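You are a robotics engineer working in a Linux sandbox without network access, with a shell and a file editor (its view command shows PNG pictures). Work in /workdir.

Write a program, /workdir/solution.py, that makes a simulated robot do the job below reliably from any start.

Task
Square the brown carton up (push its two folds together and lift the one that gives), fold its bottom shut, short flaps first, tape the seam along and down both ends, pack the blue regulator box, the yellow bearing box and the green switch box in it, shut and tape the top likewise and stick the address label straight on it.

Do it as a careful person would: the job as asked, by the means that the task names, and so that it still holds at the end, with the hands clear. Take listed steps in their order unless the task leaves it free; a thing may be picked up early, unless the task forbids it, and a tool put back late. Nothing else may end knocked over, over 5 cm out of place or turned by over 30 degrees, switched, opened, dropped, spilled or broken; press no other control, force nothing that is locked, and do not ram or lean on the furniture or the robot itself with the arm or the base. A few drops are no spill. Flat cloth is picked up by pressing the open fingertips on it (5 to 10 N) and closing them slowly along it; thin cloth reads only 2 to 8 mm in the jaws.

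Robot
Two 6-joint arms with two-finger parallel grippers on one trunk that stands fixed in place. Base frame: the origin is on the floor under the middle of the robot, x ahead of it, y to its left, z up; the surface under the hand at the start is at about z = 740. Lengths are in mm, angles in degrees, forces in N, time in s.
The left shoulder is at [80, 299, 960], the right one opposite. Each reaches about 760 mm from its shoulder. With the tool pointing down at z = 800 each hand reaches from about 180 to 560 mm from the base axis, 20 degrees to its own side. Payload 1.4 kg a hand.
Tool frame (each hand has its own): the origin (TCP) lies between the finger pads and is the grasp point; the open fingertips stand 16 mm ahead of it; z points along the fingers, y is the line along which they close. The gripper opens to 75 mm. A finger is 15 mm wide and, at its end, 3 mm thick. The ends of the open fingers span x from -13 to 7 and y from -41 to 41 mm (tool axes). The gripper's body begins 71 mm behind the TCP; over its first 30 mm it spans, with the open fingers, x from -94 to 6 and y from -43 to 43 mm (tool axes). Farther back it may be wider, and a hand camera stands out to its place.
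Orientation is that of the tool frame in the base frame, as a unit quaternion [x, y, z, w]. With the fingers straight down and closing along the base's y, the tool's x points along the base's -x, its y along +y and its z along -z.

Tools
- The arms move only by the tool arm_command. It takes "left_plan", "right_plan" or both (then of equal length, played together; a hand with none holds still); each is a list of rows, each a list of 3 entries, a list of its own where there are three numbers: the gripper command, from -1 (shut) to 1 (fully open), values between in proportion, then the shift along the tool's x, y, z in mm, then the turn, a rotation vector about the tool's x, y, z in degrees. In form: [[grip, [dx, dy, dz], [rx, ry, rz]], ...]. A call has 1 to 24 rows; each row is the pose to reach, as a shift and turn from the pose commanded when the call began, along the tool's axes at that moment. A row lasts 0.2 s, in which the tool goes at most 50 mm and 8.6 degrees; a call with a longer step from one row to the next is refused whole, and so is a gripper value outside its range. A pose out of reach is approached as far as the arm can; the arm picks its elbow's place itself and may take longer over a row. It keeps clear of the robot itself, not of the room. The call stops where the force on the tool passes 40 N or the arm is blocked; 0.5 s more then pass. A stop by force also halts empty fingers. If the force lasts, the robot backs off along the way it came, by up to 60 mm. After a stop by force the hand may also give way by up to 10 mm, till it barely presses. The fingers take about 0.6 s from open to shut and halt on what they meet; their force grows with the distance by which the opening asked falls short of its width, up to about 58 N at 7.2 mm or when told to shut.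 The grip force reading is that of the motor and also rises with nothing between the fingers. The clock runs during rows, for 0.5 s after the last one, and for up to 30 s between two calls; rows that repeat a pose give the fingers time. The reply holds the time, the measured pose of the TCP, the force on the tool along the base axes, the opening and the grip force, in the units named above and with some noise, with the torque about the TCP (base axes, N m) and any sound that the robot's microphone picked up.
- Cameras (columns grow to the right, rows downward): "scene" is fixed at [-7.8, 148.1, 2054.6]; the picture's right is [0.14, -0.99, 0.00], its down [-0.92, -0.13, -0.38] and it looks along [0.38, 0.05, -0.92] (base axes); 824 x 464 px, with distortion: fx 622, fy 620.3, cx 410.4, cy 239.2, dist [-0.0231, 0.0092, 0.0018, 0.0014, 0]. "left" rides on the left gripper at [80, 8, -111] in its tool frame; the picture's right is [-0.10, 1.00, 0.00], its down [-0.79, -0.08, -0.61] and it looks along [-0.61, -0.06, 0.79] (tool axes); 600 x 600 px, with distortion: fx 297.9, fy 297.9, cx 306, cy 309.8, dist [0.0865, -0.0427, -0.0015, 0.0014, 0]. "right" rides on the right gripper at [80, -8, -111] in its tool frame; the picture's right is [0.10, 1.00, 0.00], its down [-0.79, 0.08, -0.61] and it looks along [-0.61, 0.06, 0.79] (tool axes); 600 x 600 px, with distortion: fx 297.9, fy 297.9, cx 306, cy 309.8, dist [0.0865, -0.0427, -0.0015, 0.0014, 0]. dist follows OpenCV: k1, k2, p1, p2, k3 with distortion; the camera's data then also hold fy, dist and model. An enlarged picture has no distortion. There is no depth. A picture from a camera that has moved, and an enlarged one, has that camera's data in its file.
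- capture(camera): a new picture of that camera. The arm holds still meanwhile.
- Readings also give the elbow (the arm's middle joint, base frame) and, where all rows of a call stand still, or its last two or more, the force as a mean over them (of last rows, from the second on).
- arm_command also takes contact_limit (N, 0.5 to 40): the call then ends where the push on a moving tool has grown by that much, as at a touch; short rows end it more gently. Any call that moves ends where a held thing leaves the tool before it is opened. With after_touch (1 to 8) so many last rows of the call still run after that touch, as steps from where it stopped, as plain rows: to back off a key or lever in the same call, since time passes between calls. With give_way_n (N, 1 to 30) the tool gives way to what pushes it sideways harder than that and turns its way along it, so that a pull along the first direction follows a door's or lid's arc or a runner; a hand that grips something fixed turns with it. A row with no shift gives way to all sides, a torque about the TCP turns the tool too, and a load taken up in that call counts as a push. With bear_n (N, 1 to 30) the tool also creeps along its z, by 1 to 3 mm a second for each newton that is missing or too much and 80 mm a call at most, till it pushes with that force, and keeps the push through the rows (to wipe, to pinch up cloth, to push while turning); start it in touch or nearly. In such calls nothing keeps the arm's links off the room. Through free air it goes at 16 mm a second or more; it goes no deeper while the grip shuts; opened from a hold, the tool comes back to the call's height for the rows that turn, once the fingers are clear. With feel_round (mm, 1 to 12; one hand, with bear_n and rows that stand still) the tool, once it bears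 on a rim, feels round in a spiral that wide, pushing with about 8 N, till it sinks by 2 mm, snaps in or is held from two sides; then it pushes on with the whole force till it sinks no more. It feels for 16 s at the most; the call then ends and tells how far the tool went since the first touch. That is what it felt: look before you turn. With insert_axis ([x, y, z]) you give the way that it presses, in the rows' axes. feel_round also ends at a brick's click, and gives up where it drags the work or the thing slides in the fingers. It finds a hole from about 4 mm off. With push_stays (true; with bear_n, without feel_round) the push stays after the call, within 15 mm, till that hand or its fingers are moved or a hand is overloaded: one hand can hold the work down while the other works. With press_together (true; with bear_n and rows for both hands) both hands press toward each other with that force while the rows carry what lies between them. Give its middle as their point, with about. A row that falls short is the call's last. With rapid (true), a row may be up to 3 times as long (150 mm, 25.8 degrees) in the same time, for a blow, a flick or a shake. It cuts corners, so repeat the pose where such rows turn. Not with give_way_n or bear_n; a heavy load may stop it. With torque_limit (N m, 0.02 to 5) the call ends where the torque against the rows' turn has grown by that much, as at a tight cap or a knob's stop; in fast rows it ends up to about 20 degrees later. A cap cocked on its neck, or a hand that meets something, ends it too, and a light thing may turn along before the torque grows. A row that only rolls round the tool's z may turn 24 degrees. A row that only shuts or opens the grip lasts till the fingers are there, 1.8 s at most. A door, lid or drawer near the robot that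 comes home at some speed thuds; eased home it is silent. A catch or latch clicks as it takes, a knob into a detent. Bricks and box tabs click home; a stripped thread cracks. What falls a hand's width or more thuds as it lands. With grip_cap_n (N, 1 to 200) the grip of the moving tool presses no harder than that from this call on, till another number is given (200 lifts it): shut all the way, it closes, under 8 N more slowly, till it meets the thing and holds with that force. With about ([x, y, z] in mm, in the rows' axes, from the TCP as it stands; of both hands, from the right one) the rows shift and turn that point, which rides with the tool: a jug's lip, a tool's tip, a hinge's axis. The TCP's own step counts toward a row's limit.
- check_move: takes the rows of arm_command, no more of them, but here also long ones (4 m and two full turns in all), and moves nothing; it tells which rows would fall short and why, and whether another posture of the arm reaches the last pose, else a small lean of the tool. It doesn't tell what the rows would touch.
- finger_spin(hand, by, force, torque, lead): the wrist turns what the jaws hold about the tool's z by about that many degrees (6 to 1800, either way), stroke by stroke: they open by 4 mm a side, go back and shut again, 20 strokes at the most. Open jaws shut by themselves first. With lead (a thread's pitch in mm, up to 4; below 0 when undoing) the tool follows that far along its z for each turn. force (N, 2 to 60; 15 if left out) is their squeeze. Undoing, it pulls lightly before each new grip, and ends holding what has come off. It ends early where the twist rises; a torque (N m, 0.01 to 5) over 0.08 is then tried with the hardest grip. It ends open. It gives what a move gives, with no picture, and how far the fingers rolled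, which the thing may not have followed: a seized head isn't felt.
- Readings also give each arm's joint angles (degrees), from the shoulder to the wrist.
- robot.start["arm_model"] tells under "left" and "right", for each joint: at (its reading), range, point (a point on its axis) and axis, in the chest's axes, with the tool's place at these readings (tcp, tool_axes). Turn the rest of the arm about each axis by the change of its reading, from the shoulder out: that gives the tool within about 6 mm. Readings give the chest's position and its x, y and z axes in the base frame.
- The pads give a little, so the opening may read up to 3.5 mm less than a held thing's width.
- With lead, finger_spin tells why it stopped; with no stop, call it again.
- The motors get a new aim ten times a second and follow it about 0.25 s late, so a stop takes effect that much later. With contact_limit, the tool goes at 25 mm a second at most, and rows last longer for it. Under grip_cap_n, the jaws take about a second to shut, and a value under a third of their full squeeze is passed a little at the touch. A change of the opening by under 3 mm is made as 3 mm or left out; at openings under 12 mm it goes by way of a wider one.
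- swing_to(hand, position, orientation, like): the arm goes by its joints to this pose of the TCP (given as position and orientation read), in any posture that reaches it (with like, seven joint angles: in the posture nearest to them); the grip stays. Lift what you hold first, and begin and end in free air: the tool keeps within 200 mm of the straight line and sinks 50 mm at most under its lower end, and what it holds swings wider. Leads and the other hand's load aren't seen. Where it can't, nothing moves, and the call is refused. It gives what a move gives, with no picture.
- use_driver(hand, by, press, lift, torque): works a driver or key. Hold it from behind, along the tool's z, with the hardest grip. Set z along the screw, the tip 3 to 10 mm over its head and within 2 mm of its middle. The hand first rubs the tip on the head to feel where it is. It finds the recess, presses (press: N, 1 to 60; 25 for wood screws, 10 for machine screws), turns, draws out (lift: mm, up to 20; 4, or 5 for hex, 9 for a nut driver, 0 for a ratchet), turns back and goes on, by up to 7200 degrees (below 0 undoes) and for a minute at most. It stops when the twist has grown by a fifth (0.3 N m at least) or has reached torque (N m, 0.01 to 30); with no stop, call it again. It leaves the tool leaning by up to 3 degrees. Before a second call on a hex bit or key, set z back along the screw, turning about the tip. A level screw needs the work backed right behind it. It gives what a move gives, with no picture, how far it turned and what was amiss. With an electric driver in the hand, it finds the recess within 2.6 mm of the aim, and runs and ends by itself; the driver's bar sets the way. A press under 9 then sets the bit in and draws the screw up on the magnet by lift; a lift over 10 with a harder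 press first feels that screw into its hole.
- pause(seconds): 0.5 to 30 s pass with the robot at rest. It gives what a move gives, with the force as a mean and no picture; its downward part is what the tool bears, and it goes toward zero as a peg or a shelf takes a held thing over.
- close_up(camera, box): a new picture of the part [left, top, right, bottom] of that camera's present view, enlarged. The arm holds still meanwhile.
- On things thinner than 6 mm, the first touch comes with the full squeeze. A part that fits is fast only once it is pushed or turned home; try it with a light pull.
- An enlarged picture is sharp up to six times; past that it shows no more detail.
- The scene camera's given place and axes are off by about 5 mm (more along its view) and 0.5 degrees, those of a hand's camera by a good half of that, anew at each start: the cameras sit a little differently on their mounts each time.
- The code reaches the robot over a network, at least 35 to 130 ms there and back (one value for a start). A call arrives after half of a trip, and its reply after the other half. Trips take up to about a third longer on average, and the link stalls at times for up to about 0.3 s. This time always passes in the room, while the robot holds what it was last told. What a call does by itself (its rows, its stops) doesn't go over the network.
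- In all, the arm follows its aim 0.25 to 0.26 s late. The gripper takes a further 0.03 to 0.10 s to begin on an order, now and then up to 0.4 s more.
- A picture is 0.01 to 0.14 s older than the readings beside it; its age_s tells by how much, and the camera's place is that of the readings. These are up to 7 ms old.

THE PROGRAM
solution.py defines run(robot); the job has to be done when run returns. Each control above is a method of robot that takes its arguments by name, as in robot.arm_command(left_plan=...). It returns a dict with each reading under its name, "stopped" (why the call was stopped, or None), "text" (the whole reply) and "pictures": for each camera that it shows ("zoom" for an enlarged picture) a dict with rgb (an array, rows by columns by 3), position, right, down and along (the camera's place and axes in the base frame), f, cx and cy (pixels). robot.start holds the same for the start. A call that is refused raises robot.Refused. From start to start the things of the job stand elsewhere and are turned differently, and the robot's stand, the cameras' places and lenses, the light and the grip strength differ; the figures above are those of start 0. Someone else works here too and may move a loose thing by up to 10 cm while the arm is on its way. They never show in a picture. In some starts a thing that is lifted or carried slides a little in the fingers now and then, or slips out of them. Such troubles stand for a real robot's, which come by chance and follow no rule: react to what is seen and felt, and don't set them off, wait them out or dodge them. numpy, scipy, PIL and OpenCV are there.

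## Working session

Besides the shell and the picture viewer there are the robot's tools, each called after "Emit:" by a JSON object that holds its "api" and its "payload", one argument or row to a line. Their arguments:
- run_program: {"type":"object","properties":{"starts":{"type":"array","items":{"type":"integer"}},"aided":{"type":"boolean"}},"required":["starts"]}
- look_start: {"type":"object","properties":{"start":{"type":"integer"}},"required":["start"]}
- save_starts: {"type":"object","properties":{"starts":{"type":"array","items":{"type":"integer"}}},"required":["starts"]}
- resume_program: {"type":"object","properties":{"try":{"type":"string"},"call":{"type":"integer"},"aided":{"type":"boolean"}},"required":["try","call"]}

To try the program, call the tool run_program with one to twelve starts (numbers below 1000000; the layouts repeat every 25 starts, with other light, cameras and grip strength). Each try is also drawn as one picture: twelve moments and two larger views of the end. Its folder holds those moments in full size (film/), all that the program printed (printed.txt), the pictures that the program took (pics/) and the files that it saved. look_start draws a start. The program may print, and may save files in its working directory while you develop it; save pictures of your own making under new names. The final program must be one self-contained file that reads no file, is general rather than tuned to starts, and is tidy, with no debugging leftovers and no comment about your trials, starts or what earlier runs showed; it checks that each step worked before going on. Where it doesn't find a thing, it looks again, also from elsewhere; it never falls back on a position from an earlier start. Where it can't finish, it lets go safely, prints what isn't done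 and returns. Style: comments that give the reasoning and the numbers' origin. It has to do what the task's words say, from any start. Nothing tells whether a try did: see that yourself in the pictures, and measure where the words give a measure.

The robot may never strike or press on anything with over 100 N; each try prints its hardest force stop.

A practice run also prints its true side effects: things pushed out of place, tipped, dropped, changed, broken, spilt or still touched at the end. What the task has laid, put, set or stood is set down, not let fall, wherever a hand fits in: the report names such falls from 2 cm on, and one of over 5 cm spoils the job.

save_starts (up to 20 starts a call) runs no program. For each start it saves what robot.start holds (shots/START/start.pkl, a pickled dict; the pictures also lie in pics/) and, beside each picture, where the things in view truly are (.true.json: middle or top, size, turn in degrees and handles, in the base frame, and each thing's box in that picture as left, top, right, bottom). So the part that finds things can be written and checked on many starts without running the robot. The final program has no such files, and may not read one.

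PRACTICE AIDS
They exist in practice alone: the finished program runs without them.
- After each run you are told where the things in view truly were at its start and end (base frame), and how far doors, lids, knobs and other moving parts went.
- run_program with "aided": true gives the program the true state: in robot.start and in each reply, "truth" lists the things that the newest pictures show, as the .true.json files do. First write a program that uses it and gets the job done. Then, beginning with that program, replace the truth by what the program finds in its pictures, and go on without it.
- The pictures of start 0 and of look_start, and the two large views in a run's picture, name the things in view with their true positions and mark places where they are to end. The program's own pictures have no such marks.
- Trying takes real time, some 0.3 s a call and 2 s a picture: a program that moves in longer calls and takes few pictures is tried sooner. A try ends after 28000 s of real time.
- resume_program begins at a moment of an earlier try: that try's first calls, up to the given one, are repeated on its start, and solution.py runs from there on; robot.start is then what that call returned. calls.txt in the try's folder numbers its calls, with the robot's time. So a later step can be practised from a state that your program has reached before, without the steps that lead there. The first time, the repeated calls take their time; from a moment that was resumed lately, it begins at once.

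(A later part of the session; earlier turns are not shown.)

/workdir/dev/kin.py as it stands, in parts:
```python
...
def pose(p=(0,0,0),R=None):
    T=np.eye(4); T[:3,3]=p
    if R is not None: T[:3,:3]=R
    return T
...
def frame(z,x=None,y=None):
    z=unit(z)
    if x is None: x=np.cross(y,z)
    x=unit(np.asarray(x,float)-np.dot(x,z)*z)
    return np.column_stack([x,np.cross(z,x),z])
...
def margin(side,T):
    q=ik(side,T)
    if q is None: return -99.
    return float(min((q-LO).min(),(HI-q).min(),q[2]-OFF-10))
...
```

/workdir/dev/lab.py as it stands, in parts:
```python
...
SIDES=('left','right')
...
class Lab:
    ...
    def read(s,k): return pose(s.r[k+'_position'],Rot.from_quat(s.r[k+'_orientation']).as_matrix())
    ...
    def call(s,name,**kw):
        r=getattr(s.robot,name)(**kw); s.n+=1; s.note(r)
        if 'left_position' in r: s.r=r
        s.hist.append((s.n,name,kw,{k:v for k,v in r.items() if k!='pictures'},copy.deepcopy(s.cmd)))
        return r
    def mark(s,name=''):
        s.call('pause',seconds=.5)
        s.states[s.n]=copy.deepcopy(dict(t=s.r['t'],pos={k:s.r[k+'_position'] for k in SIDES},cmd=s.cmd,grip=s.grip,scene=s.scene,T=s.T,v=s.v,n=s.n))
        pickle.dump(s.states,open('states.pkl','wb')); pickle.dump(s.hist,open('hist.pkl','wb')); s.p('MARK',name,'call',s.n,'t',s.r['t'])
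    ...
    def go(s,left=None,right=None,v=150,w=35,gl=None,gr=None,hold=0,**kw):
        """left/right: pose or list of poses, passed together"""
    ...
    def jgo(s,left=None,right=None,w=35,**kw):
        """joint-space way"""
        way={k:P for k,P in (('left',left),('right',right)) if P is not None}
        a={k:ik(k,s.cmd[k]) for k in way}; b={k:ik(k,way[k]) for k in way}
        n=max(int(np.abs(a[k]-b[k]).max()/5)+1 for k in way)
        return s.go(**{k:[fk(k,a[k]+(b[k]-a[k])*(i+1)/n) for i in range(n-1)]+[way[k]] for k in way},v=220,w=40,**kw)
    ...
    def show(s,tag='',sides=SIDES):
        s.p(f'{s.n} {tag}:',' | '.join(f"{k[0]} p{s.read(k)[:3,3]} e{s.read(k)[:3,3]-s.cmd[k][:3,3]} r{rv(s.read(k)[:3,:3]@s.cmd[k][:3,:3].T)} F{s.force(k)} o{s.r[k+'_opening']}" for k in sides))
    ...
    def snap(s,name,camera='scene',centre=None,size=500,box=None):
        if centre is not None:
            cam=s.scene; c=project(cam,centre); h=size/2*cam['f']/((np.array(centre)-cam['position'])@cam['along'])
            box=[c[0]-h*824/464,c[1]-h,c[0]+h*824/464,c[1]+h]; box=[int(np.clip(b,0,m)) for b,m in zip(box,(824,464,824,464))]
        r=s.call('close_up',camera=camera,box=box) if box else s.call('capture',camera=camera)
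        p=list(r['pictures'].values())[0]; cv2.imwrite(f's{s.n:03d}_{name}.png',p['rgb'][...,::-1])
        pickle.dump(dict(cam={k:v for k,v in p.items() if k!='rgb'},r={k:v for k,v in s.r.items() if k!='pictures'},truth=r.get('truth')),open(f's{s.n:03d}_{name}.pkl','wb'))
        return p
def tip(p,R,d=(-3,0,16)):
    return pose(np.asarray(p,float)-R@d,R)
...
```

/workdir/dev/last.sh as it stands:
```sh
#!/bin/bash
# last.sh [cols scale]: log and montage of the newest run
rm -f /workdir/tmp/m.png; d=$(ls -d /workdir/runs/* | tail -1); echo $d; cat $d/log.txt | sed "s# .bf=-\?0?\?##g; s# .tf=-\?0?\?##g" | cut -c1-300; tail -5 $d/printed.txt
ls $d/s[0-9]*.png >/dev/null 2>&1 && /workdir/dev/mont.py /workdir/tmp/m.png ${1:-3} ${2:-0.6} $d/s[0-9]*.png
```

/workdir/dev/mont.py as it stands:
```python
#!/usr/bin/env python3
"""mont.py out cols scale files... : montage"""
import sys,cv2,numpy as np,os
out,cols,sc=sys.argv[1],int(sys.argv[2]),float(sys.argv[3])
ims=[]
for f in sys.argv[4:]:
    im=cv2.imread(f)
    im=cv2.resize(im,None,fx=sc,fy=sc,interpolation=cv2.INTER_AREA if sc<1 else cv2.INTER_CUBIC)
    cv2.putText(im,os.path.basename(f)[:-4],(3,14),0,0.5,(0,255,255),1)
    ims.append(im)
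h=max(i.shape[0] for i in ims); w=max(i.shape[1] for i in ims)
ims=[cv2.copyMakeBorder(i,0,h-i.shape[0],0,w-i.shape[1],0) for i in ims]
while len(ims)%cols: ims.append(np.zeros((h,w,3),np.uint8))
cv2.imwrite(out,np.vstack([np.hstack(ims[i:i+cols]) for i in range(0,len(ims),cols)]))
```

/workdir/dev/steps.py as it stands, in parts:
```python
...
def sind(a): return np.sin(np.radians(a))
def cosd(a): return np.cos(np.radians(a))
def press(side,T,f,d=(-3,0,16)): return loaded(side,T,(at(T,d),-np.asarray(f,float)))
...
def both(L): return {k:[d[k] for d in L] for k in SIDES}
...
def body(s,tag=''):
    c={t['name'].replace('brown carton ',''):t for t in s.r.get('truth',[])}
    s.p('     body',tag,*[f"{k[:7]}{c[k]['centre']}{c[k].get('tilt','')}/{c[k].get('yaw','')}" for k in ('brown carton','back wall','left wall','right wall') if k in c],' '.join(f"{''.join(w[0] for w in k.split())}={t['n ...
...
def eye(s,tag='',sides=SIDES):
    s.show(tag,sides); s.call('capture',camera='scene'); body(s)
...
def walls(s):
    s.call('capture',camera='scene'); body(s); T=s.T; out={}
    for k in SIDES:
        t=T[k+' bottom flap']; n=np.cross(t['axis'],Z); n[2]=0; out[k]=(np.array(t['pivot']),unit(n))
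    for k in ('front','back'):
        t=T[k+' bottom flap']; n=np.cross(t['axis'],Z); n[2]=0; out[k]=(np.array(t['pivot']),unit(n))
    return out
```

```bash
cd /workdir && dev/last.sh 3 0.55
```

```text
/workdir/runs/032_start0
resumed from /workdir/runs/031_start0/states.pkl 75
     body  brown c[334.0, 25.0, 876.0]90/-74.0 back wa[506.0, 48.0, 876.0]/ left wa[387.0, 154.0, 876.0]/ right w[454.0, -81.0, 876.0]/ bbf=1 lbf=-1 bw=98 lw=82 rw=82
{'left': (array([387., 154., 923.]), array([ 0.1, -1. ,  0. ])), 'right': (array([453., -81., 923.]), array([-0.1,  1. ,  0. ])), 'front': (array([334.,  25., 927.]), array([1. , 0.3, 0. ])), 'back': (array([506.,  48., 927.]), array([-1. , -0.3,  0. ]))}
   margin left -25 [ 330.  300. 1060.] [-24.6  26.2  76.1 113.4  38.  -42.5]
   margin right -11 [ 400. -230. 1050.] [-10.9  32.8  66.1  99.2  31.7 -21. ]
   !! 77 right hand out of reach, approached as far as the arm can: row 7 (row 7: joint 4 at its end (1 is at the shoulder); short by 4.0 mm and 2.0 degrees)
79 on: l p[ 386.3  147.8 1012.7] e[-1.  -1.2 14.8] r[-3.1 -0.8 -0.7] F[4.7 3.2 3.9] o0.0 | r p[ 446.2  -75.7 1013.3] e[ 2.1 -0.6 16.4] r[ 1.6 -3.   0.7] F[-0.4  0.5  3. ] o0.0
     body  brown c[334.0, 24.0, 876.0]90/-74.0 back wa[506.0, 48.0, 876.0]/ left wa[387.0, 154.0, 876.0]/ right w[453.0, -81.0, 876.0]/ bbf=1 lbf=-1 ftf=2 bw=98 lw=82 rw=82
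81 20: l p[ 391.   123.  1008.7] e[-0.1  3.5 14.4] r[-2.9 -0.7 -1. ] F[2.5 5.  3. ] o0.0 | r p[ 443.5  -51.8 1011.4] e[ 4.1 -5.2 20.9] r[ 1.7 -3.5 -0.1] F[-0.1 -3.8  4.3] o0.0
     body  brown c[335.0, 25.0, 876.0]90/-74.0 back wa[507.0, 49.0, 876.0]/ left wa[388.0, 154.0, 876.0]/ right w[454.0, -80.0, 876.0]/ lbf=15 rbf=15 ftf=1 bw=98 lw=82 rw=82
83 40: l p[394.7  97.5 997.8] e[ 1.3  3.4 17.8] r[-2.2 -2.  -0.6] F[0.6 4.8 5.4] o0.0 | r p[ 439.7  -25.5 1000.2] e[ 4.7 -3.8 25.7] r[ 2.5 -4.3  0.4] F[ 0.  -3.6  7.1] o0.0
     body  brown c[335.0, 25.0, 876.0]90/-74.0 back wa[507.0, 49.0, 876.0]/ left wa[388.0, 154.0, 876.0]/ right w[454.0, -80.0, 876.0]/ bbf=-3 fbf=-3 lbf=32 rbf=34 ftf=1 bw=98 lw=82 rw=82
85 60: l p[397.   87.2 989.2] e[ 3.6 -1.1 35. ] r[-3.5 -5.2 -1.9] F[ 1.3  0.7 10.6] o0.0 | r p[438.9 -14.2 990. ] e[ 5.5  1.9 41.6] r[ 3.8 -7.1  1.7] F[-0.6 -1.3  8.2] o0.0
     body  brown c[335.0, 25.0, 876.0]90/-74.0 back wa[507.0, 49.0, 876.0]/ left wa[388.0, 154.0, 876.0]/ right w[455.0, -80.0, 876.0]/ bbf=-5 fbf=-5 lbf=42 rbf=44 ftf=1 bw=98 lw=82 rw=82
87 90: l p[397.1  82.  980.8] e[  6.4 -19.5  62.5] r[-9.1 -7.2 -5.1] F[ 1.7 -9.7 14.5] o0.0 | r p[439.  -10.3 979.8] e[ 3.8 18.3 64.8] r[ 8.1 -8.9  4.6] F[ 1.8  4.2 10.2] o0.0
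     body  brown c[335.0, 25.0, 876.0]90/-74.0 back wa[507.0, 49.0, 876.0]/ left wa[388.0, 154.0, 876.0]/ right w[454.0, -80.0, 876.0]/ bbf=-7 fbf=-6 lbf=48 rbf=52 ftf=1 bw=98 lw=82 rw=82
90 rest: l p[ 388.8  102.3 1002.2] e[-1.6 -3.1 -2.1] r[-0.6  0.6  0.1] F[ 0.3 -1.8 -1.9] o0.0 | r p[ 435.4  -28.4 1004. ] e[-2.9  3.5 -0.3] r[0.7 0.2 0.4] F[-2.2  0.2 -0.6] o0.0
     body  brown c[331.0, 23.0, 876.0]90/-75.0 back wa[502.0, 53.0, 876.0]/ left wa[384.0, 155.0, 876.0]/ right w[448.0, -80.0, 876.0]/ bbf=-2 fbf=-2 lbf=29 rbf=32 ftf=2 bw=95 lw=85 rw=85
92 110: l p[396.7  71.6 959.1] e[  8.3 -33.9  59.1] r[-12.8  -5.2  -3.8] F[-0.7 -9.   9.9] o0.0 | r p[433.6   2.5 964.2] e[-0.9 35.5 68. ] r[12.3 -5.8  6. ] F[-6.   6.4  9.6] o0.0
     body  brown c[333.0, 23.0, 876.0]90/-75.0 back wa[504.0, 55.0, 876.0]/ left wa[388.0, 157.0, 876.0]/ right w[450.0, -79.0, 876.0]/ bbf=-5 fbf=-5 lbf=64 rbf=63 bw=95 lw=85 rw=85
95 rest: l p[389.6 102.7 999.8] e[-0.8 -2.7 -4.5] r[-0.3  1.   0. ] F[-1.4 -1.2 -1.7] o0.0 | r p[438.4 -31.  999.2] e[ 0.1  0.9 -5.1] r[ 0.4  0.6 -0.2] F[ 0.2  0.6 -3.1] o0.0
     body  brown c[326.0, 33.0, 876.0]90/-81.0 back wa[498.0, 52.0, 876.0]/ left wa[392.0, 163.0, 876.0]/ right w[432.0, -77.0, 876.0]/ bbf=-2 fbf=-2 lbf=35 rbf=37 bw=93 lw=87 rw=87
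97 125: l p[390.7  94.2 905.3] e[  3.5 -17.1  16.7] r[-6.3 -2.3 -2.1] F[-4.5 -0.3  0.4] o0.0 | r p[441.4 -22.2 920.5] e[ 5.3 16.8 35.5] r[ 7.  -2.5  0.7] F[-6.4 -0.9  5.7] o0.0
     body  brown c[322.0, 50.0, 876.0]90/-81.0 back wa[494.0, 77.0, 876.0]/ left wa[389.0, 183.0, 876.0]/ right w[427.0, -57.0, 876.0]/ bbf=-1 fbf=1 lbf=102 rbf=114 bw=90 lw=90 rw=90
100 rest: l p[390.7 102.3 999.8] e[ 0.3 -3.1 -4.5] r[-0.3  1.2  0. ] F[-0.1 -1.5 -1.8] o0.0 | r p[437.5 -30.4 997.9] e[-0.8  1.5 -6.4] r[ 0.1  0.8 -0.4] F[-0.3  0.9 -2.9] o0.0
     body  brown c[324.0, 46.0, 876.0]90/-81.0 back wa[496.0, 71.0, 876.0]/ left wa[391.0, 179.0, 876.0]/ right w[429.0, -62.0, 876.0]/ bbf=-1 fbf=1 lbf=58 rbf=66 bw=91 lw=89 rw=89
     body  brown c[324.0, 46.0, 876.0]90/-81.0 back wa[496.0, 71.0, 876.0]/ left wa[391.0, 179.0, 876.0]/ right w[429.0, -62.0, 876.0]/ bbf=-1 fbf=1 lbf=58 rbf=66 bw=91 lw=89 rw=89
MARK short call 104 t 151.3
```

View /workdir/tmp/m.png

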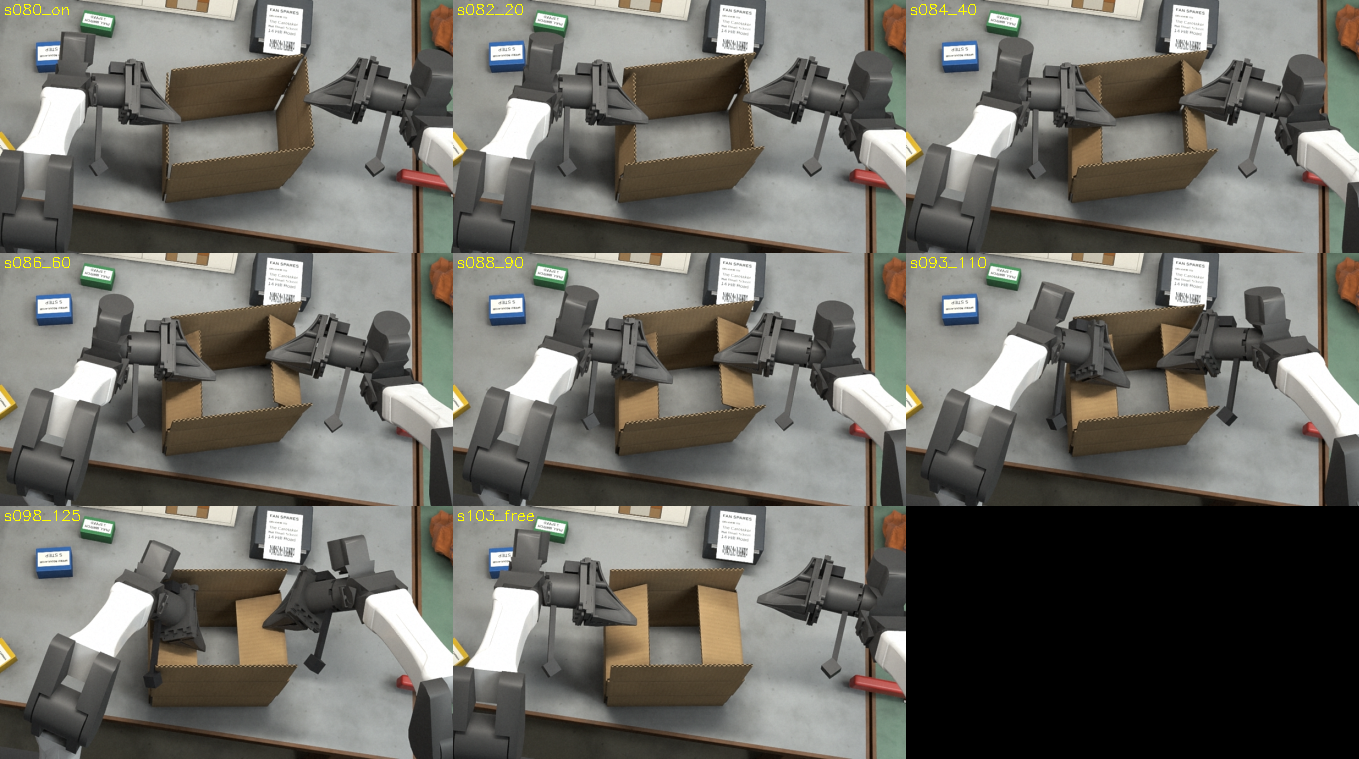

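```bash
cd /workdir
cat >> dev/steps.py <<'EOF'
def flat_hand(n,beta,yaw=0):
    return rot(Z,yaw)@frame(sind(beta)*n-cosd(beta)*Z,-cosd(beta)*n-sind(beta)*Z)
def short_path(side,c,n,a,f=0,up=0,face=False,yaw=0,L=85):
    e=lambda r: c+r*(sind(a)*n+cosd(a)*Z)+(up+1.5)*Z
    if face:
        R=flat_hand(n,np.interp(a,[90,140],[55,32]),yaw); p=e(62); F=f*(cosd(a)*n-sind(a)*Z)*.5-f*.5*Z
    else:
        R=flat_hand(n,np.interp(a,[0,40,90],[78,78,65]),yaw); p=e(L)+np.interp(a,[0,90],[20,14])*R[:,2]; F=-f*Z
    return press(side,tip(p,R,(7,0,16)),F)
EOF
cd dev; python3 -c "
from steps import *
for yaw,c0 in ((0,(430,30)),(15,(420,30)),(25,(420,30)),(15,(440,60))):
  S=pose((*c0,923),rot(Z,yaw))
  for k,sg in (('left',1),('right',-1)):
    c=at(S,(0,sg*121.5,0)); n=-sg*S[:3,1]
    for y in (0,20*sg): print(yaw,k,y,[int(margin(k,short_path(k,c,n,a,up=30*(a==0),yaw=y))) for a in (0,30,60,90)],[int(margin(k,short_path(k,c,n,a,face=1,yaw=y*0))) for a in (90,140)],ik(k,short_path(k,c,n,0,yaw=y)))
"
```

```text
0 left 0 [10, 11, 18, 27] [35, 39] [  0.1  22.2  90.   67.3  12.  -89.5]
0 left 20 [22, 29, 36, 43] [35, 39] [  1.7   0.3 125.3  -5.7  24.7 -27.6]
0 right 0 [13, 17, 24, 31] [38, 41] [  9.3  14.5 103.8  24.4  15.2 -51.7]
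0 right -20 [32, 38, 45, 50] [38, 41] [ 12.3   1.7 126.2 -16.2  34.2 -18.2]
15 left 0 [18, 24, 32, 39] [44, 53] [  1.9  -5.8 129.4   2.5  20.7 -34.3]
15 left 20 [37, 32, 35, 38] [44, 53] [  7.4 -17.1 143.4 -18.8  43.7 -12.8]
15 right 0 [-27, 10, 15, 24] [27, 27] [   9.2   47.9   50.6  106.8   13.3 -115.9]
15 right -20 [16, 21, 29, 36] [27, 27] [  9.8  14.6 106.4   8.7  19.  -38.2]
25 left 0 [31, 34, 38, 41] [47, 59] [  6.  -16.7 141.7 -12.6  33.  -19.1]
25 left 20 [30, 27, 31, 35] [47, 59] [ 15.2 -26.5 150.  -19.8  60.9  -6.8]
25 right 0 [-99, -99, -11, 9] [2, 14] None
25 right -20 [10, 13, 20, 28] [2, 14] [  9.7  30.2  79.4  49.2  12.9 -68.3]
15 left 0 [14, 19, 27, 34] [40, 49] [ -3.7   0.1 121.3  16.   16.4 -46.2]
15 left 20 [35, 35, 38, 40] [40, 49] [  0.3 -12.6 139.4 -16.6  37.1 -16.3]
15 right 0 [-20, 10, 16, 24] [26, 22] [  12.5   51.5   42.8   97.2   12.2 -101.8]
15 right -20 [19, 24, 31, 37] [26, 22] [ 13.5  19.3 101.6   2.9  21.9 -31.9]
```

```bash
cd /workdir && cat >> dev/steps.py <<'EOF'
def fold_short(s,W,peak=140):
    sp=lambda a,f=0,up=0,face=False:{k:short_path(k,*W[k],a,f,up,face,yaw=(20 if k=='left' else -20)*(0 if face else np.interp(a,[30,90],[1,.3]))) for k in SIDES}
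    s.jgo(**sp(0,0,40),gl=-1,gr=-1); s.go(**both([sp(0,0,-5),sp(0,4,0)]),v=30)
    s.go(**both([sp(a,4) for a in range(10,91,10)]),v=50); eye(s,'90')
    s.go(**both([sp(88,1,0,True)]+[sp(a,6,0,True) for a in np.linspace(90,peak,6)]),v=40); eye(s,'peak')
    s.call('pause',seconds=7); eye(s,'held')
    s.go(**both([sp(a,0,5,True) for a in np.linspace(peak,70,5)]+[sp(0,0,40)]),v=100); eye(s,'rest')
def near_path(side,c,n,a,f=0,up=0,yaw=0): return short_path(side,c,n,a,f,up,False,yaw,83)
def far_path(side,c,n,a,f=0,up=0,yaw=0):
    R=flat_hand(-n,np.interp(a,[0,60],[55,45]),yaw); p=c+83*(sind(a)*n+cosd(a)*Z)+(up+1.5)*Z+np.interp(a,[0,90],[22,10])*R[:,2]
    return press(side,tip(p,R,(7,0,16)),-f*Z)
EOF
cat > solution.py <<'EOF'
import sys; sys.path.insert(0,'/workdir/dev')
from steps import *
def run(robot):
    s=Lab(robot); W=walls(s); S=s.v['S']
    s.go(left=pose((330,300,1020),rot(X,-40)@FWD),right=pose((400,-230,1020),rot(X,40)@FWD),gl=-1,gr=-1)
    fold_short(s,W); s.snap('short',centre=S[:3,3],size=450); s.mark('short')
    W=walls(s); k='left'
    N=lambda a,f=0,up=0: near_path(k,*W['front'],a,f,up,-25)
    s.go(right=pose((400,-260,1000),FWD))
    s.jgo(left=N(0,0,60)); s.go(left=[N(0,0,15)]); s.go(left=[N(0,0,-5),N(0,5)],v=30)
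    for aa in ((10,20,30,40),(50,60,70,80,90)):
        s.go(left=[N(a,6) for a in aa],v=50); s.show('near',(k,)); s.snap('near',centre=S[:3,3],size=450); body(s)
    s.call('pause',seconds=3); s.go(left=[N(a,0,10) for a in (80,60,40,20)]+[N(10,0,50)]); W=walls(s)
    Fp=lambda a,f=0,up=0: far_path(k,*W['back'],a,f,up,-20)
    s.go(left=[Fp(0,0,45),Fp(0,0,15)]); s.go(left=[Fp(0,0,-5),Fp(0,4)],v=30)
    for aa in ((10,20,30,40),(50,60,70,80,90)):
        s.go(left=[Fp(a,7) for a in aa],v=50); s.show('far',(k,)); s.snap('far',centre=S[:3,3],size=450); body(s)
    s.call('pause',seconds=3); s.go(left=[Fp(a,0,10) for a in (80,60,40)]+[Fp(30,0,50),pose((330,260,1020),FWD)]); s.snap('free',centre=S[:3,3],size=450); body(s)
    s.mark('long')
EOF
```

```text
(no output)
```

Emit:
{"api": "resume_program", "payload": {
  "try": "031_start0",
  "call": 75,
  "aided": true
}}

```text
start 0: the program ran to its end; ended at 180 s after 36 calls; force stops 0; side effects: none; picture: runs/033_start0/film.png
truly, at the start (base frame, mm): blue regulator box middle [582.0, 418.0, 760.0], turned 102.0 degrees; brown carton inside top [410.0, 175.0, 828.0], turned -90.0 degrees; yellow bearing box middle [358.0, 490.0, 755.0], turned -133.0 degrees; green switch box middle [677.0, 339.0, 757.0], turned 87.0 degrees; address label middle [690.0, -60.0, 815.0], turned -90.0 degrees; brown carton back bottom flap middle [361.0, 5.0, 752.0], turned to 0.0 degrees (shut 90.0, open 0.0); brown carton back wall middle [455.0, 5.0, 752.0], turned to 178.0 degrees (shut 90.0, open 0.0); brown carton left bottom flap middle [365.0, 210.0, 749.0], turned to 0.0 degrees (shut 90.0, open 0.0); brown carton front bottom flap middle [361.0, 175.0, 742.0], turned to 0.0 degrees (shut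 90.0, open 0.0); brown carton left wall middle [455.0, 210.0, 749.0], turned to 2.0 degrees (shut 90.0, open 0.0); brown carton back top flap middle [549.0, 5.0, 752.0], turned to 0.0 degrees (shut 90.0, open 0.0); red tape gun middle [499.0, -246.0, 769.0], turned 10.0 degrees; brown carton left top flap middle [545.0, 210.0, 749.0], turned to 0.0 degrees (shut 90.0, open 0.0); brown carton front top flap middle [549.0, 175.0, 742.0], turned to 0.0 degrees (shut 90.0, open 0.0)
truly, at the end (base frame, mm): brown carton middle [306.0, 32.0, 876.0], turned -61.0 degrees; blue regulator box middle [582.0, 418.0, 760.0], turned 102.0 degrees; brown carton inside top [382.0, 74.0, 921.0], turned -61.0 degrees; yellow bearing box middle [358.0, 490.0, 755.0], turned -133.0 degrees; green switch box middle [677.0, 339.0, 757.0], turned 87.0 degrees; address label middle [690.0, -60.0, 815.0], turned -90.0 degrees; brown carton left bottom flap middle [337.0, 155.0, 955.0], turned to 42.9 degrees (shut 90.0, open 0.0); brown carton left wall middle [323.0, 181.0, 876.0], turned to 89.9 degrees (shut 90.0, open 0.0); brown carton back bottom flap middle [457.0, 115.0, 970.0], turned to 1.4 degrees (shut 90.0, open 0.0); brown carton front bottom flap middle [306.0, 33.0, 970.0], turned to 1.2 degrees (shut 90.0, open 0.0); brown carton back wall middle [458.0, 116.0, 876.0], turned to 90.1 degrees (shut 90.0, open 0.0); brown carton left top flap middle [323.0, 181.0, 787.0], turned to -0.0 degrees (shut 90.0, open 0.0); brown carton right bottom flap middle [426.0, -6.0, 954.0], turned to 44.7 degrees (shut 90.0, open 0.0); brown carton right wall middle [440.0, -33.0, 876.0], turned to 89.9 degrees (shut 90.0, open 0.0); brown carton back top flap middle [459.0, 116.0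, 783.0], turned to -1.2 degrees (shut 90.0, open 0.0); brown carton right top flap middle [440.0, -33.0, 787.0], turned to -0.0 degrees (shut 90.0, open 0.0)
truly, parts that move: brown carton back bottom flap turns from 90 (shut) to 0 (open) degrees: 0 at the start, -1.5 to 3.1 on the way, 1.4 at the end; brown carton back wall turns from 90 (shut) to 0 (open) degrees: 178 at the start, 90 to 178 on the way, 90.1 at the end; brown carton left bottom flap turns from 90 (shut) to 0 (open) degrees: 0 at the start, -1.3 to 59.3 on the way, 42.9 at the end; brown carton front bottom flap turns from 90 (shut) to 0 (open) degrees: 0 at the start, -1.5 to 3.1 on the way, 1.2 at the end; brown carton left wall turns from 90 (shut) to 0 (open) degrees: 2 at the start, 2 to 90 on the way, 89.9 at the end; brown carton back top flap turns from 90 (shut) to 0 (open) degrees: 0 at the start, -8 to 4.9 on the way, -1.2 at the end; brown carton left top flap turns from 90 (shut) to 0 (open) degrees: 0 at the start, 0 to 0 on the way, -0 at the end; brown carton front top flap turns from 90 (shut) to 0 (open) degrees: 0 at the start, -8.6 to 1.4 on the way, -1.1 at the end
```

```bash
cd /workdir && dev/last.sh 3 0.55
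```

```text
/workdir/runs/033_start0
resumed from /workdir/runs/031_start0/states.pkl 75
     body  brown c[334.0, 25.0, 876.0]90/-74.0 back wa[506.0, 48.0, 876.0]/ left wa[387.0, 154.0, 876.0]/ right w[454.0, -81.0, 876.0]/ bbf=1 lbf=-1 bw=98 lw=82 rw=82
80 90: l p[405.7  54.9 956.6] e[ 17.7 -21.6  46.7] r[-6.  -9.1 -3. ] F[-3.2 -4.2  6.3] o0.0 | r p[433.8  15.  936. ] e[-1.3 19.1 27.9] r[ 5.5 -3.5  3.7] F[-4.9  3.5  1.9] o0.0
     body  brown c[335.0, 24.0, 876.0]90/-76.0 back wa[504.0, 62.0, 876.0]/ left wa[390.0, 161.0, 876.0]/ right w[449.0, -75.0, 876.0]/ bbf=-2 fbf=-2 lbf=59 rbf=88 btf=1 bw=92 lw=88 rw=88
82 peak: l p[380.4 136.6 881. ] e[ 3.3 -0.3  5. ] r[-1.2 -1.1  0.4] F[-0.9  1.8  1. ] o0.0 | r p[441.5 -67.2 876.8] e[ 0.2 -1.4  3.9] r[ 0.6 -0.1 -0.3] F[-5.5 -2.   0. ] o0.0
     body  brown c[311.0, 123.0, 876.0]90/-83.0 back wa[484.0, 138.0, 876.0]/ left wa[383.0, 252.0, 876.0]/ right w[413.0, 10.0, 876.0]/ bbf=-1 fbf=-1 lbf=43 rbf=46 btf=1 bw=92 lw=88 rw=88
84 held: l p[380.2 136.7 880.6] e[ 3.1 -0.2  4.6] r[-0.9 -1.2  0.3] F[-1.7  1.6  0.8] o0.0 | r p[441.6 -66.9 876.9] e[ 0.3 -1.1  4. ] r[ 0.6 -0.1 -0.3] F[-4.1 -1.9 -0.4] o0.0
     body  brown c[311.0, 123.0, 876.0]90/-83.0 back wa[484.0, 138.0, 876.0]/ left wa[383.0, 252.0, 876.0]/ right w[413.0, 10.0, 876.0]/ bbf=-1 fbf=-1 lbf=43 rbf=45 btf=1 bw=92 lw=88 rw=88
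86 rest: l p[ 390.8  149.5 1055.6] e[1.3 0.3 0.1] r[ 0.3  0.1 -0.1] F[ 0.9 -2.4 -1.1] o0.0 | r p[ 457.3  -75.3 1051.2] e[ 3.1  0.5 -4.3] r[-0.4  0.4 -0.3] F[ 5.3 -0.1  2. ] o0.0
     body  brown c[311.0, 123.0, 876.0]90/-83.0 back wa[484.0, 138.0, 876.0]/ left wa[383.0, 252.0, 876.0]/ right w[413.0, 10.0, 876.0]/ bbf=-1 fbf=-1 lbf=43 rbf=45 bw=92 lw=88 rw=88
MARK short call 89 t 139.4
     body  brown c[311.0, 123.0, 876.0]90/-83.0 back wa[484.0, 138.0, 876.0]/ left wa[383.0, 252.0, 876.0]/ right w[413.0, 10.0, 876.0]/ bbf=-1 fbf=-1 lbf=43 rbf=45 bw=92 lw=88 rw=88
95 near: l p[361.7 122.2 996.7] e[ 14.2 -19.5  50. ] r[-8.4 -8.  -0.4] F[-4.  -0.5  7.9] o0.0
     body  brown c[312.0, 59.0, 876.0]90/-56.0 back wa[457.0, 155.0, 876.0]/ left wa[317.0, 208.0, 876.0]/ right w[452.0, 6.0, 876.0]/ bbf=-1 fbf=3 lbf=43 rbf=45 btf=3 ftf=-3 bw=90 lw=90 rw=90
97 near: l p[408.4 114.5 985.9] e[ 41.1 -32.9  94.6] r[-12.9 -16.9  -0.2] F[-5.6  3.2 15.9] o0.0
     body  brown c[360.0, 51.0, 876.0]90/-57.0 back wa[505.0, 147.0, 876.0]/ left wa[366.0, 201.0, 876.0]/ right w[499.0, -3.0, 876.0]/ bbf=-1 fbf=3 lbf=43 rbf=45 btf=5 ftf=-9 bw=90 lw=90 rw=90
     body  brown c[350.0, 59.0, 876.0]90/-58.0 back wa[501.0, 145.0, 876.0]/ left wa[361.0, 206.0, 876.0]/ right w[490.0, -1.0, 876.0]/ bbf=-1 fbf=1 lbf=43 rbf=45 ftf=-1 bw=92 lw=88 rw=88
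104 far: l p[ 478.8  125.3 1014.8] e[41.5 -0.  54.9] r[ -3.4 -13.6   3.5] F[1.8 2.8 7.1] o0.0
     body  brown c[328.0, 45.0, 876.0]90/-60.0 back wa[479.0, 132.0, 876.0]/ left wa[342.0, 194.0, 876.0]/ right w[465.0, -17.0, 876.0]/ bbf=3 fbf=1 lbf=43 rbf=45 btf=-4 bw=90 lw=90 rw=90
106 far: l p[ 474.   118.4 1007.9] e[ 67.    7.5 102.1] r[ -4.4 -22.8   7.6] F[ 1.   5.9 19.7] o0.0
     body  brown c[324.0, 39.0, 876.0]90/-60.0 back wa[474.0, 126.0, 876.0]/ left wa[338.0, 188.0, 876.0]/ right w[461.0, -22.0, 876.0]/ bbf=3 fbf=1 lbf=43 rbf=45 btf=-8 bw=90 lw=90 rw=90
     body  brown c[306.0, 32.0, 876.0]90/-61.0 back wa[458.0, 116.0, 876.0]/ left wa[323.0, 181.0, 876.0]/ right w[440.0, -33.0, 876.0]/ bbf=1 fbf=1 lbf=43 rbf=45 btf=-1 bw=90 lw=90 rw=90
MARK long call 111 t 179.8
```

View /workdir/tmp/m.png

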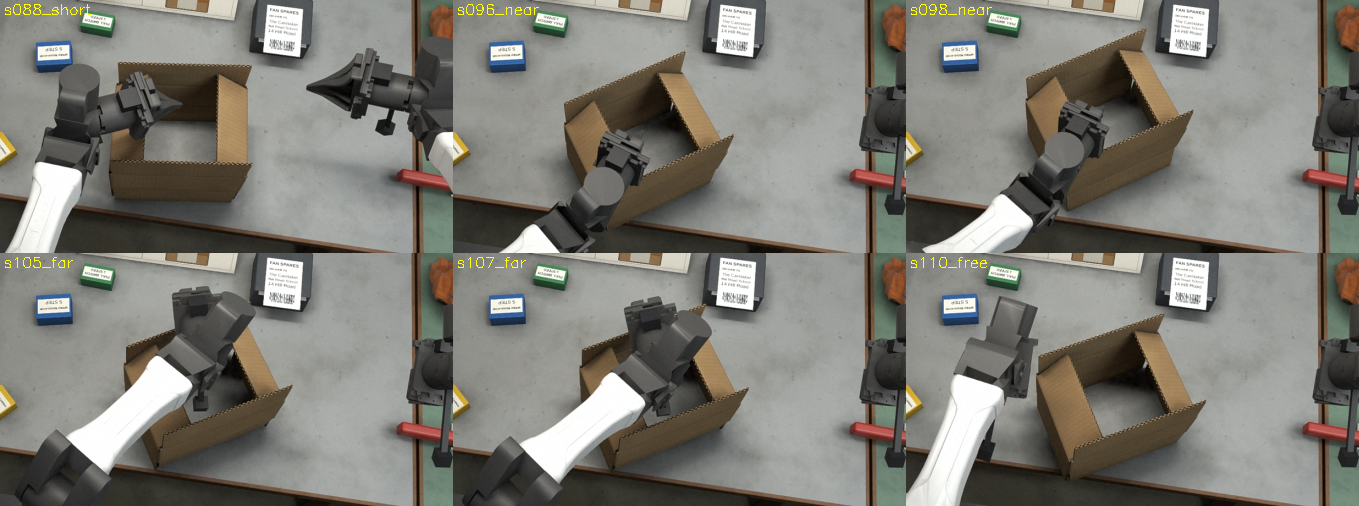

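```bash
cd /workdir
cat >> dev/steps.py <<'EOF'
def ramp_pose(side,c,n,a,f=0,up=0,beta=None,pit=0,r=64,fh=0):
    """closed finger, sloping back toward the flap; tip on the flap's outer face"""
    if beta is None: beta=np.interp(a,[0,90,140],[0,32,25])
    R=flat_hand(n,beta); m=np.cross(n,Z); m=m if m[1]*0+m[0]>0 else -m
    R=rot(np.cross(Z,m),-pit)@R
    d=sind(a)*n+cosd(a)*Z; out=-cosd(a)*n+sind(a)*Z
    lean=max(0,40-beta-a); p=c+r*d+(1.5+(85-r)*np.tan(np.radians(lean)))*out+up*Z
    return press(side,tip(p,R,(np.interp(a+beta,[80,100],[-13,7]),0,16)),-f*Z+fh*n)
def fold_short(s,W,peak=140,a0=0):
    def sp(a,f=0,up=0): return {k:ramp_pose(k,*W[k],a,f,up,pit=np.interp(a,[0,90,140],[28,15,10]),fh=f*np.interp(a,[0,45,90,135],[0,.3,0,-.3])) for k in SIDES}
    s.jgo(**sp(a0,0,45),gl=-1,gr=-1); s.go(**both([sp(a0,0,0),sp(a0,3,0)]),v=30); eye(s,'on')
    for aa in ((15,30,45),(60,75,90),(105,120,130,peak)):
        if aa[-1]>a0: s.go(**both([sp(a,np.interp(a,[0,45,90,135],[3,6,8,9])) for a in aa if a>a0]),v=40); eye(s,f'{aa[-1]}')
    for i in range(3): s.call('pause',seconds=3); eye(s,'held')
    s.snap('held',centre=s.v['S'][:3,3],size=450)
    s.go(**both([sp(a,0,3) for a in np.linspace(peak,70,5)]+[sp(45,0,40)]),v=100); eye(s,'rest'); s.call('pause',seconds=5); eye(s,'rest')
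EOF
cat > solution.py <<'EOF'
import sys; sys.path.insert(0,'/workdir/dev')
from steps import *
def run(robot):
    s=Lab(robot); W=walls(s); S=s.v['S']
    s.go(left=pose((330,300,1020),FWD),right=pose((400,-230,1020),FWD),gl=-1,gr=-1)
    fold_short(s,W); s.snap('short',centre=S[:3,3],size=450); s.mark('short')
EOF
```

```text
(no output)
```

Emit:
{"api": "resume_program", "payload": {
  "try": "031_start0",
  "call": 75,
  "aided": true
}}

```text
start 0: the program ran to its end; ended at 146 s after 24 calls; force stops 0; side effects: none; picture: runs/034_start0/film.png
truly, at the start (base frame, mm): blue regulator box middle [582.0, 418.0, 760.0], turned 102.0 degrees; brown carton inside top [410.0, 175.0, 828.0], turned -90.0 degrees; yellow bearing box middle [358.0, 490.0, 755.0], turned -133.0 degrees; green switch box middle [677.0, 339.0, 757.0], turned 87.0 degrees; address label middle [690.0, -60.0, 815.0], turned -90.0 degrees; brown carton back bottom flap middle [361.0, 5.0, 752.0], turned to 0.0 degrees (shut 90.0, open 0.0); brown carton back wall middle [455.0, 5.0, 752.0], turned to 178.0 degrees (shut 90.0, open 0.0); brown carton left bottom flap middle [365.0, 210.0, 749.0], turned to 0.0 degrees (shut 90.0, open 0.0); brown carton front bottom flap middle [361.0, 175.0, 742.0], turned to 0.0 degrees (shut 90.0, open 0.0); brown carton left wall middle [455.0, 210.0, 749.0], turned to 2.0 degrees (shut 90.0, open 0.0); brown carton back top flap middle [549.0, 5.0, 752.0], turned to 0.0 degrees (shut 90.0, open 0.0); red tape gun middle [499.0, -246.0, 769.0], turned 10.0 degrees; brown carton left top flap middle [545.0, 210.0, 749.0], turned to 0.0 degrees (shut 90.0, open 0.0); brown carton front top flap middle [549.0, 175.0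, 742.0], turned to 0.0 degrees (shut 90.0, open 0.0)
truly, at the end (base frame, mm): brown carton middle [344.0, 28.0, 876.0], turned -72.0 degrees; blue regulator box middle [582.0, 418.0, 760.0], turned 102.0 degrees; yellow bearing box middle [358.0, 490.0, 755.0], turned -133.0 degrees; green switch box middle [677.0, 339.0, 757.0], turned 87.0 degrees; address label middle [690.0, -60.0, 815.0], turned -90.0 degrees; brown carton right bottom flap middle [463.0, -57.0, 964.0], turned to 16.0 degrees (shut 90.0, open 0.0); brown carton left bottom flap middle [398.0, 141.0, 959.0], turned to 32.4 degrees (shut 90.0, open 0.0); brown carton front bottom flap middle [343.0, 28.0, 970.0], turned to -1.5 degrees (shut 90.0, open 0.0); brown carton right wall middle [466.0, -69.0, 876.0], turned to 85.1 degrees (shut 90.0, open 0.0); brown carton left wall middle [393.0, 163.0, 876.0], turned to 85.1 degrees (shut 90.0, open 0.0); brown carton back bottom flap middle [515.0, 67.0, 970.0], turned to -1.4 degrees (shut 90.0, open 0.0); brown carton back wall middle [514.0, 66.0, 876.0], turned to 94.9 degrees (shut 90.0, open 0.0); brown carton right top flap middle [465.0, -69.0, 786.0], turned to -0.3 degrees (shut 90.0, open 0.0); brown carton left top flap middle [392.0, 163.0, 786.0], turned to 0.1 degrees (shut 90.0, open 0.0); brown carton front top flap middle [341.0, 27.0, 783.0], turned to -3.5 degrees (shut 90.0, open 0.0); brown carton back top flap middle [508.0, 65.0, 782.0], turned to 7.6 degrees (shut 90.0, open 0.0)
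truly, parts that move: brown carton back bottom flap turns from 90 (shut) to 0 (open) degrees: 0 at the start, -2.3 to 1.4 on the way, -1.4 at the end; brown carton back wall turns from 90 (shut) to 0 (open) degrees: 178 at the start, 94.9 to 178 on the way, 94.9 at the end; brown carton left bottom flap turns from 90 (shut) to 0 (open) degrees: 0 at the start, -1.3 to 57.5 on the way, 32.4 at the end; brown carton front bottom flap turns from 90 (shut) to 0 (open) degrees: 0 at the start, -8.3 to 0.2 on the way, -1.5 at the end; brown carton left wall turns from 90 (shut) to 0 (open) degrees: 2 at the start, 2 to 85.1 on the way, 85.1 at the end; brown carton back top flap turns from 90 (shut) to 0 (open) degrees: 0 at the start, 0 to 14.3 on the way, 7.6 at the end; brown carton left top flap turns from 90 (shut) to 0 (open) degrees: 0 at the start, 0 to 0.1 on the way, 0.1 at the end; brown carton front top flap turns from 90 (shut) to 0 (open) degrees: 0 at the start, -15.3 to 2.4 on the way, -3.5 at the end
```

```bash
cd /workdir && dev/last.sh 2 0.6
```

```text
/workdir/runs/034_start0
resumed from /workdir/runs/031_start0/states.pkl 75
     body  brown c[334.0, 25.0, 876.0]90/-74.0 back wa[506.0, 48.0, 876.0]/ left wa[387.0, 154.0, 876.0]/ right w[454.0, -81.0, 876.0]/ bbf=1 lbf=-1 bw=98 lw=82 rw=82
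79 on: l p[ 375.5  184.6 1000.7] e[ 7.1 -0.5  9.7] r[-0.5 -2.7  0.3] F[0.9 0.5 3.3] o0.0 | r p[ 446.5 -116.2  995.6] e[ 4.8 -0.7  8.3] r[ 0.5 -1.6 -0.3] F[2.3 1.9 3.8] o0.0
     body  brown c[335.0, 25.0, 876.0]90/-74.0 back wa[507.0, 48.0, 876.0]/ left wa[388.0, 154.0, 876.0]/ right w[454.0, -81.0, 876.0]/ bbf=1 lbf=-1 ftf=1 bw=98 lw=82 rw=82
81 45: l p[376.1 141.4 972.1] e[ 4.5 17.7 11.6] r[ 3.2 -2.6  2.4] F[0.4 1.9 4.7] o0.0 | r p[437.5 -66.3 970.9] e[ 10.4 -13.   16.8] r[-1.6 -3.5 -1.8] F[-0.9 -3.5  3.7] o0.0
     body  brown c[333.0, 24.0, 876.0]90/-74.0 back wa[505.0, 48.0, 876.0]/ left wa[386.0, 153.0, 876.0]/ right w[452.0, -81.0, 876.0]/ bbf=-2 fbf=-2 lbf=31 rbf=30 ftf=2 bw=98 lw=82 rw=82
83 90: l p[390.6 156.5 944. ] e[27.3 45.7 35.7] r[ 9.6 -8.9  6.7] F[-2.6  9.7 16.9] o0.0 | r p[457.  -69.6 948.8] e[ 39.7 -28.9  45.8] r[ -3.  -10.7  -5.3] F[ 1.9 -8.2 14. ] o0.0
     body  brown c[354.0, 30.0, 875.0]90/-74.0 back wa[526.0, 54.0, 874.0]/ left wa[407.0, 159.0, 874.0]/ right w[473.0, -75.0, 874.0]/ bbf=-2 fbf=-4 lbf=38 rbf=30 btf=14 ftf=-12 bw=98 lw=82 rw=82
85 140: l p[397.5 155.5 932.6] e[41.4 11.7 71.9] r[  1.9 -14.6   3.2] F[-13.5   9.4  31.2] o0.0 | r p[465.2 -76.3 929.9] e[44.8 -1.5 75.6] r[  3.3 -13.5  -2.4] F[-5.1 -8.6 22.4] o0.0
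     body  brown c[360.0, 30.0, 874.0]90/-74.0 back wa[532.0, 56.0, 872.0]/ left wa[413.0, 160.0, 873.0]/ right w[479.0, -74.0, 873.0]/ bbf=-2 fbf=-8 lbf=56 rbf=31 ftf=-15 bw=98 lw=82 rw=82
87 held: l p[397.4 155.6 932.2] e[41.3 11.8 71.5] r[  1.8 -14.5   3.1] F[-11.7   8.1  30. ] o0.0 | r p[465.4 -76.2 930.6] e[45.  -1.4 76.3] r[  3.5 -13.5  -2.4] F[-4.8 -7.6 22.1] o0.0
     body  brown c[360.0, 30.0, 874.0]90/-74.0 back wa[532.0, 56.0, 872.0]/ left wa[413.0, 160.0, 873.0]/ right w[479.0, -74.0, 873.0]/ bbf=-2 fbf=-8 lbf=56 rbf=31 ftf=-15 bw=98 lw=82 rw=82
89 held: l p[397.7 155.2 931.9] e[41.6 11.4 71.2] r[  1.8 -14.5   3.1] F[-11.1   7.9  29.9] o0.0 | r p[465.5 -76.3 930.6] e[45.1 -1.5 76.3] r[  3.5 -13.5  -2.3] F[-4.6 -7.7 21.9] o0.0
     body  brown c[360.0, 30.0, 874.0]90/-74.0 back wa[532.0, 56.0, 872.0]/ left wa[413.0, 160.0, 873.0]/ right w[479.0, -74.0, 873.0]/ bbf=-2 fbf=-8 lbf=57 rbf=31 ftf=-15 bw=98 lw=82 rw=82
91 held: l p[397.8 155.1 931.8] e[41.7 11.3 71.1] r[  1.8 -14.5   3.1] F[-11.1   8.   29.9] o0.0 | r p[465.6 -76.3 930.7] e[45.2 -1.5 76.4] r[  3.5 -13.5  -2.3] F[-4.6 -7.9 22. ] o0.0
     body  brown c[360.0, 30.0, 874.0]90/-74.0 back wa[532.0, 56.0, 872.0]/ left wa[413.0, 160.0, 873.0]/ right w[479.0, -75.0, 873.0]/ bbf=-2 fbf=-8 lbf=58 rbf=31 ftf=-15 bw=98 lw=83 rw=82
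94 rest: l p[ 387.1  127.  1014.7] e[ 0.8  0.6 -5.6] r[0.3 0.5 0.2] F[ 0.   0.1 -3.4] o0.0 | r p[ 446.4  -56.6 1015.2] e[ 1.2 -2.1 -5.1] r[-0.6  0.6 -0.4] F[-1.8 -1.1 -2.5] o0.0
     body  brown c[344.0, 28.0, 876.0]90/-72.0 back wa[514.0, 66.0, 876.0]/ left wa[393.0, 163.0, 876.0]/ right w[466.0, -69.0, 876.0]/ bbf=-1 fbf=-2 lbf=32 rbf=16 ftf=-4 bw=95 lw=85 rw=85
96 rest: l p[ 386.7  126.8 1015.3] e[ 0.4  0.4 -5. ] r[0.4 0.4 0.1] F[ 0.7  0.2 -1.5] o0.0 | r p[ 446.3  -56.2 1015.7] e[ 1.1 -1.7 -4.6] r[-0.5  0.5 -0.3] F[-0.2 -0.7 -1.6] o0.0
     body  brown c[344.0, 28.0, 876.0]90/-72.0 back wa[514.0, 66.0, 876.0]/ left wa[393.0, 163.0, 876.0]/ right w[466.0, -69.0, 876.0]/ bbf=-1 fbf=-2 lbf=32 rbf=16 ftf=-4 bw=95 lw=85 rw=85
MARK short call 99 t 146.2
```

View /workdir/tmp/m.png

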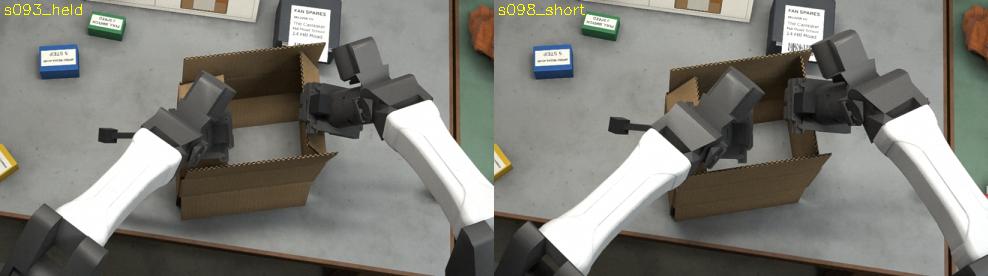

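```bash
cd /workdir
cat >> dev/steps.py <<'EOF'
def face_pose(side,c,n,a,f=0,up=0,r=72,pit=None,beta=None,rad=0):
    if beta is None: beta=np.interp(a,[0,90,140],[45,38,30])
    if pit is None: pit=np.interp(a,[0,90,140],[25,15,10]) if side=='right' else 0
    R=flat_hand(n,beta); m=np.cross(n,Z); m=m if m[0]>0 else -m
    R=rot(np.cross(Z,m),-pit)@R
    d=sind(a)*n+cosd(a)*Z; out=-cosd(a)*n+sind(a)*Z
    return press(side,tip(c+r*d+1.5*out+up*Z,R,(np.interp(a+beta,[70,110],[-13,7]),0,16)),-f*out-rad*d)
def polar(s,k,c,n):
    p=at(s.read(k),(-3,0,16))-c; return np.array([np.hypot(p@n,p[2]),np.degrees(np.arctan2(p@n,p[2])),p@np.cross(n,Z)])
def fold_short(s,W,peak=150):
    def sp(a,f=0,up=0): return {k:face_pose(k,*W[k],a,f,up,rad=f*np.interp(a,[30,70],[.25,0])) for k in SIDES}
    s.jgo(**sp(-20),gl=-1,gr=-1)
    for aa in ((-5,15,30,45),(60,75,90),(105,120),(135,),(peak,)):
        s.go(**both([sp(a,max(0,np.interp(a,[0,45,90,135],[1,5,8,10]))) for a in aa]),v=40); eye(s,f'{aa[-1]}'); s.p('      ',*[polar(s,k,*W[k]) for k in SIDES])
        if abs(s.T['left wall']['now']-90)>20: return
    s.snap('held',centre=s.v['S'][:3,3],size=450)
    for T in (3,10,30):
        s.call('pause',seconds=T); eye(s,f'held {T}')
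        s.go(**both([sp(a,0,3) for a in np.linspace(peak,60,5)]),v=100); eye(s,'rest'); s.call('pause',seconds=3); eye(s,'rest')
        if T<30: s.go(**both([sp(a,np.interp(a,[70,135],[0,10])) for a in np.linspace(70,peak,5)]),v=60)
    s.go(**sp(45,0,40))
EOF
```

```text
(no output)
```

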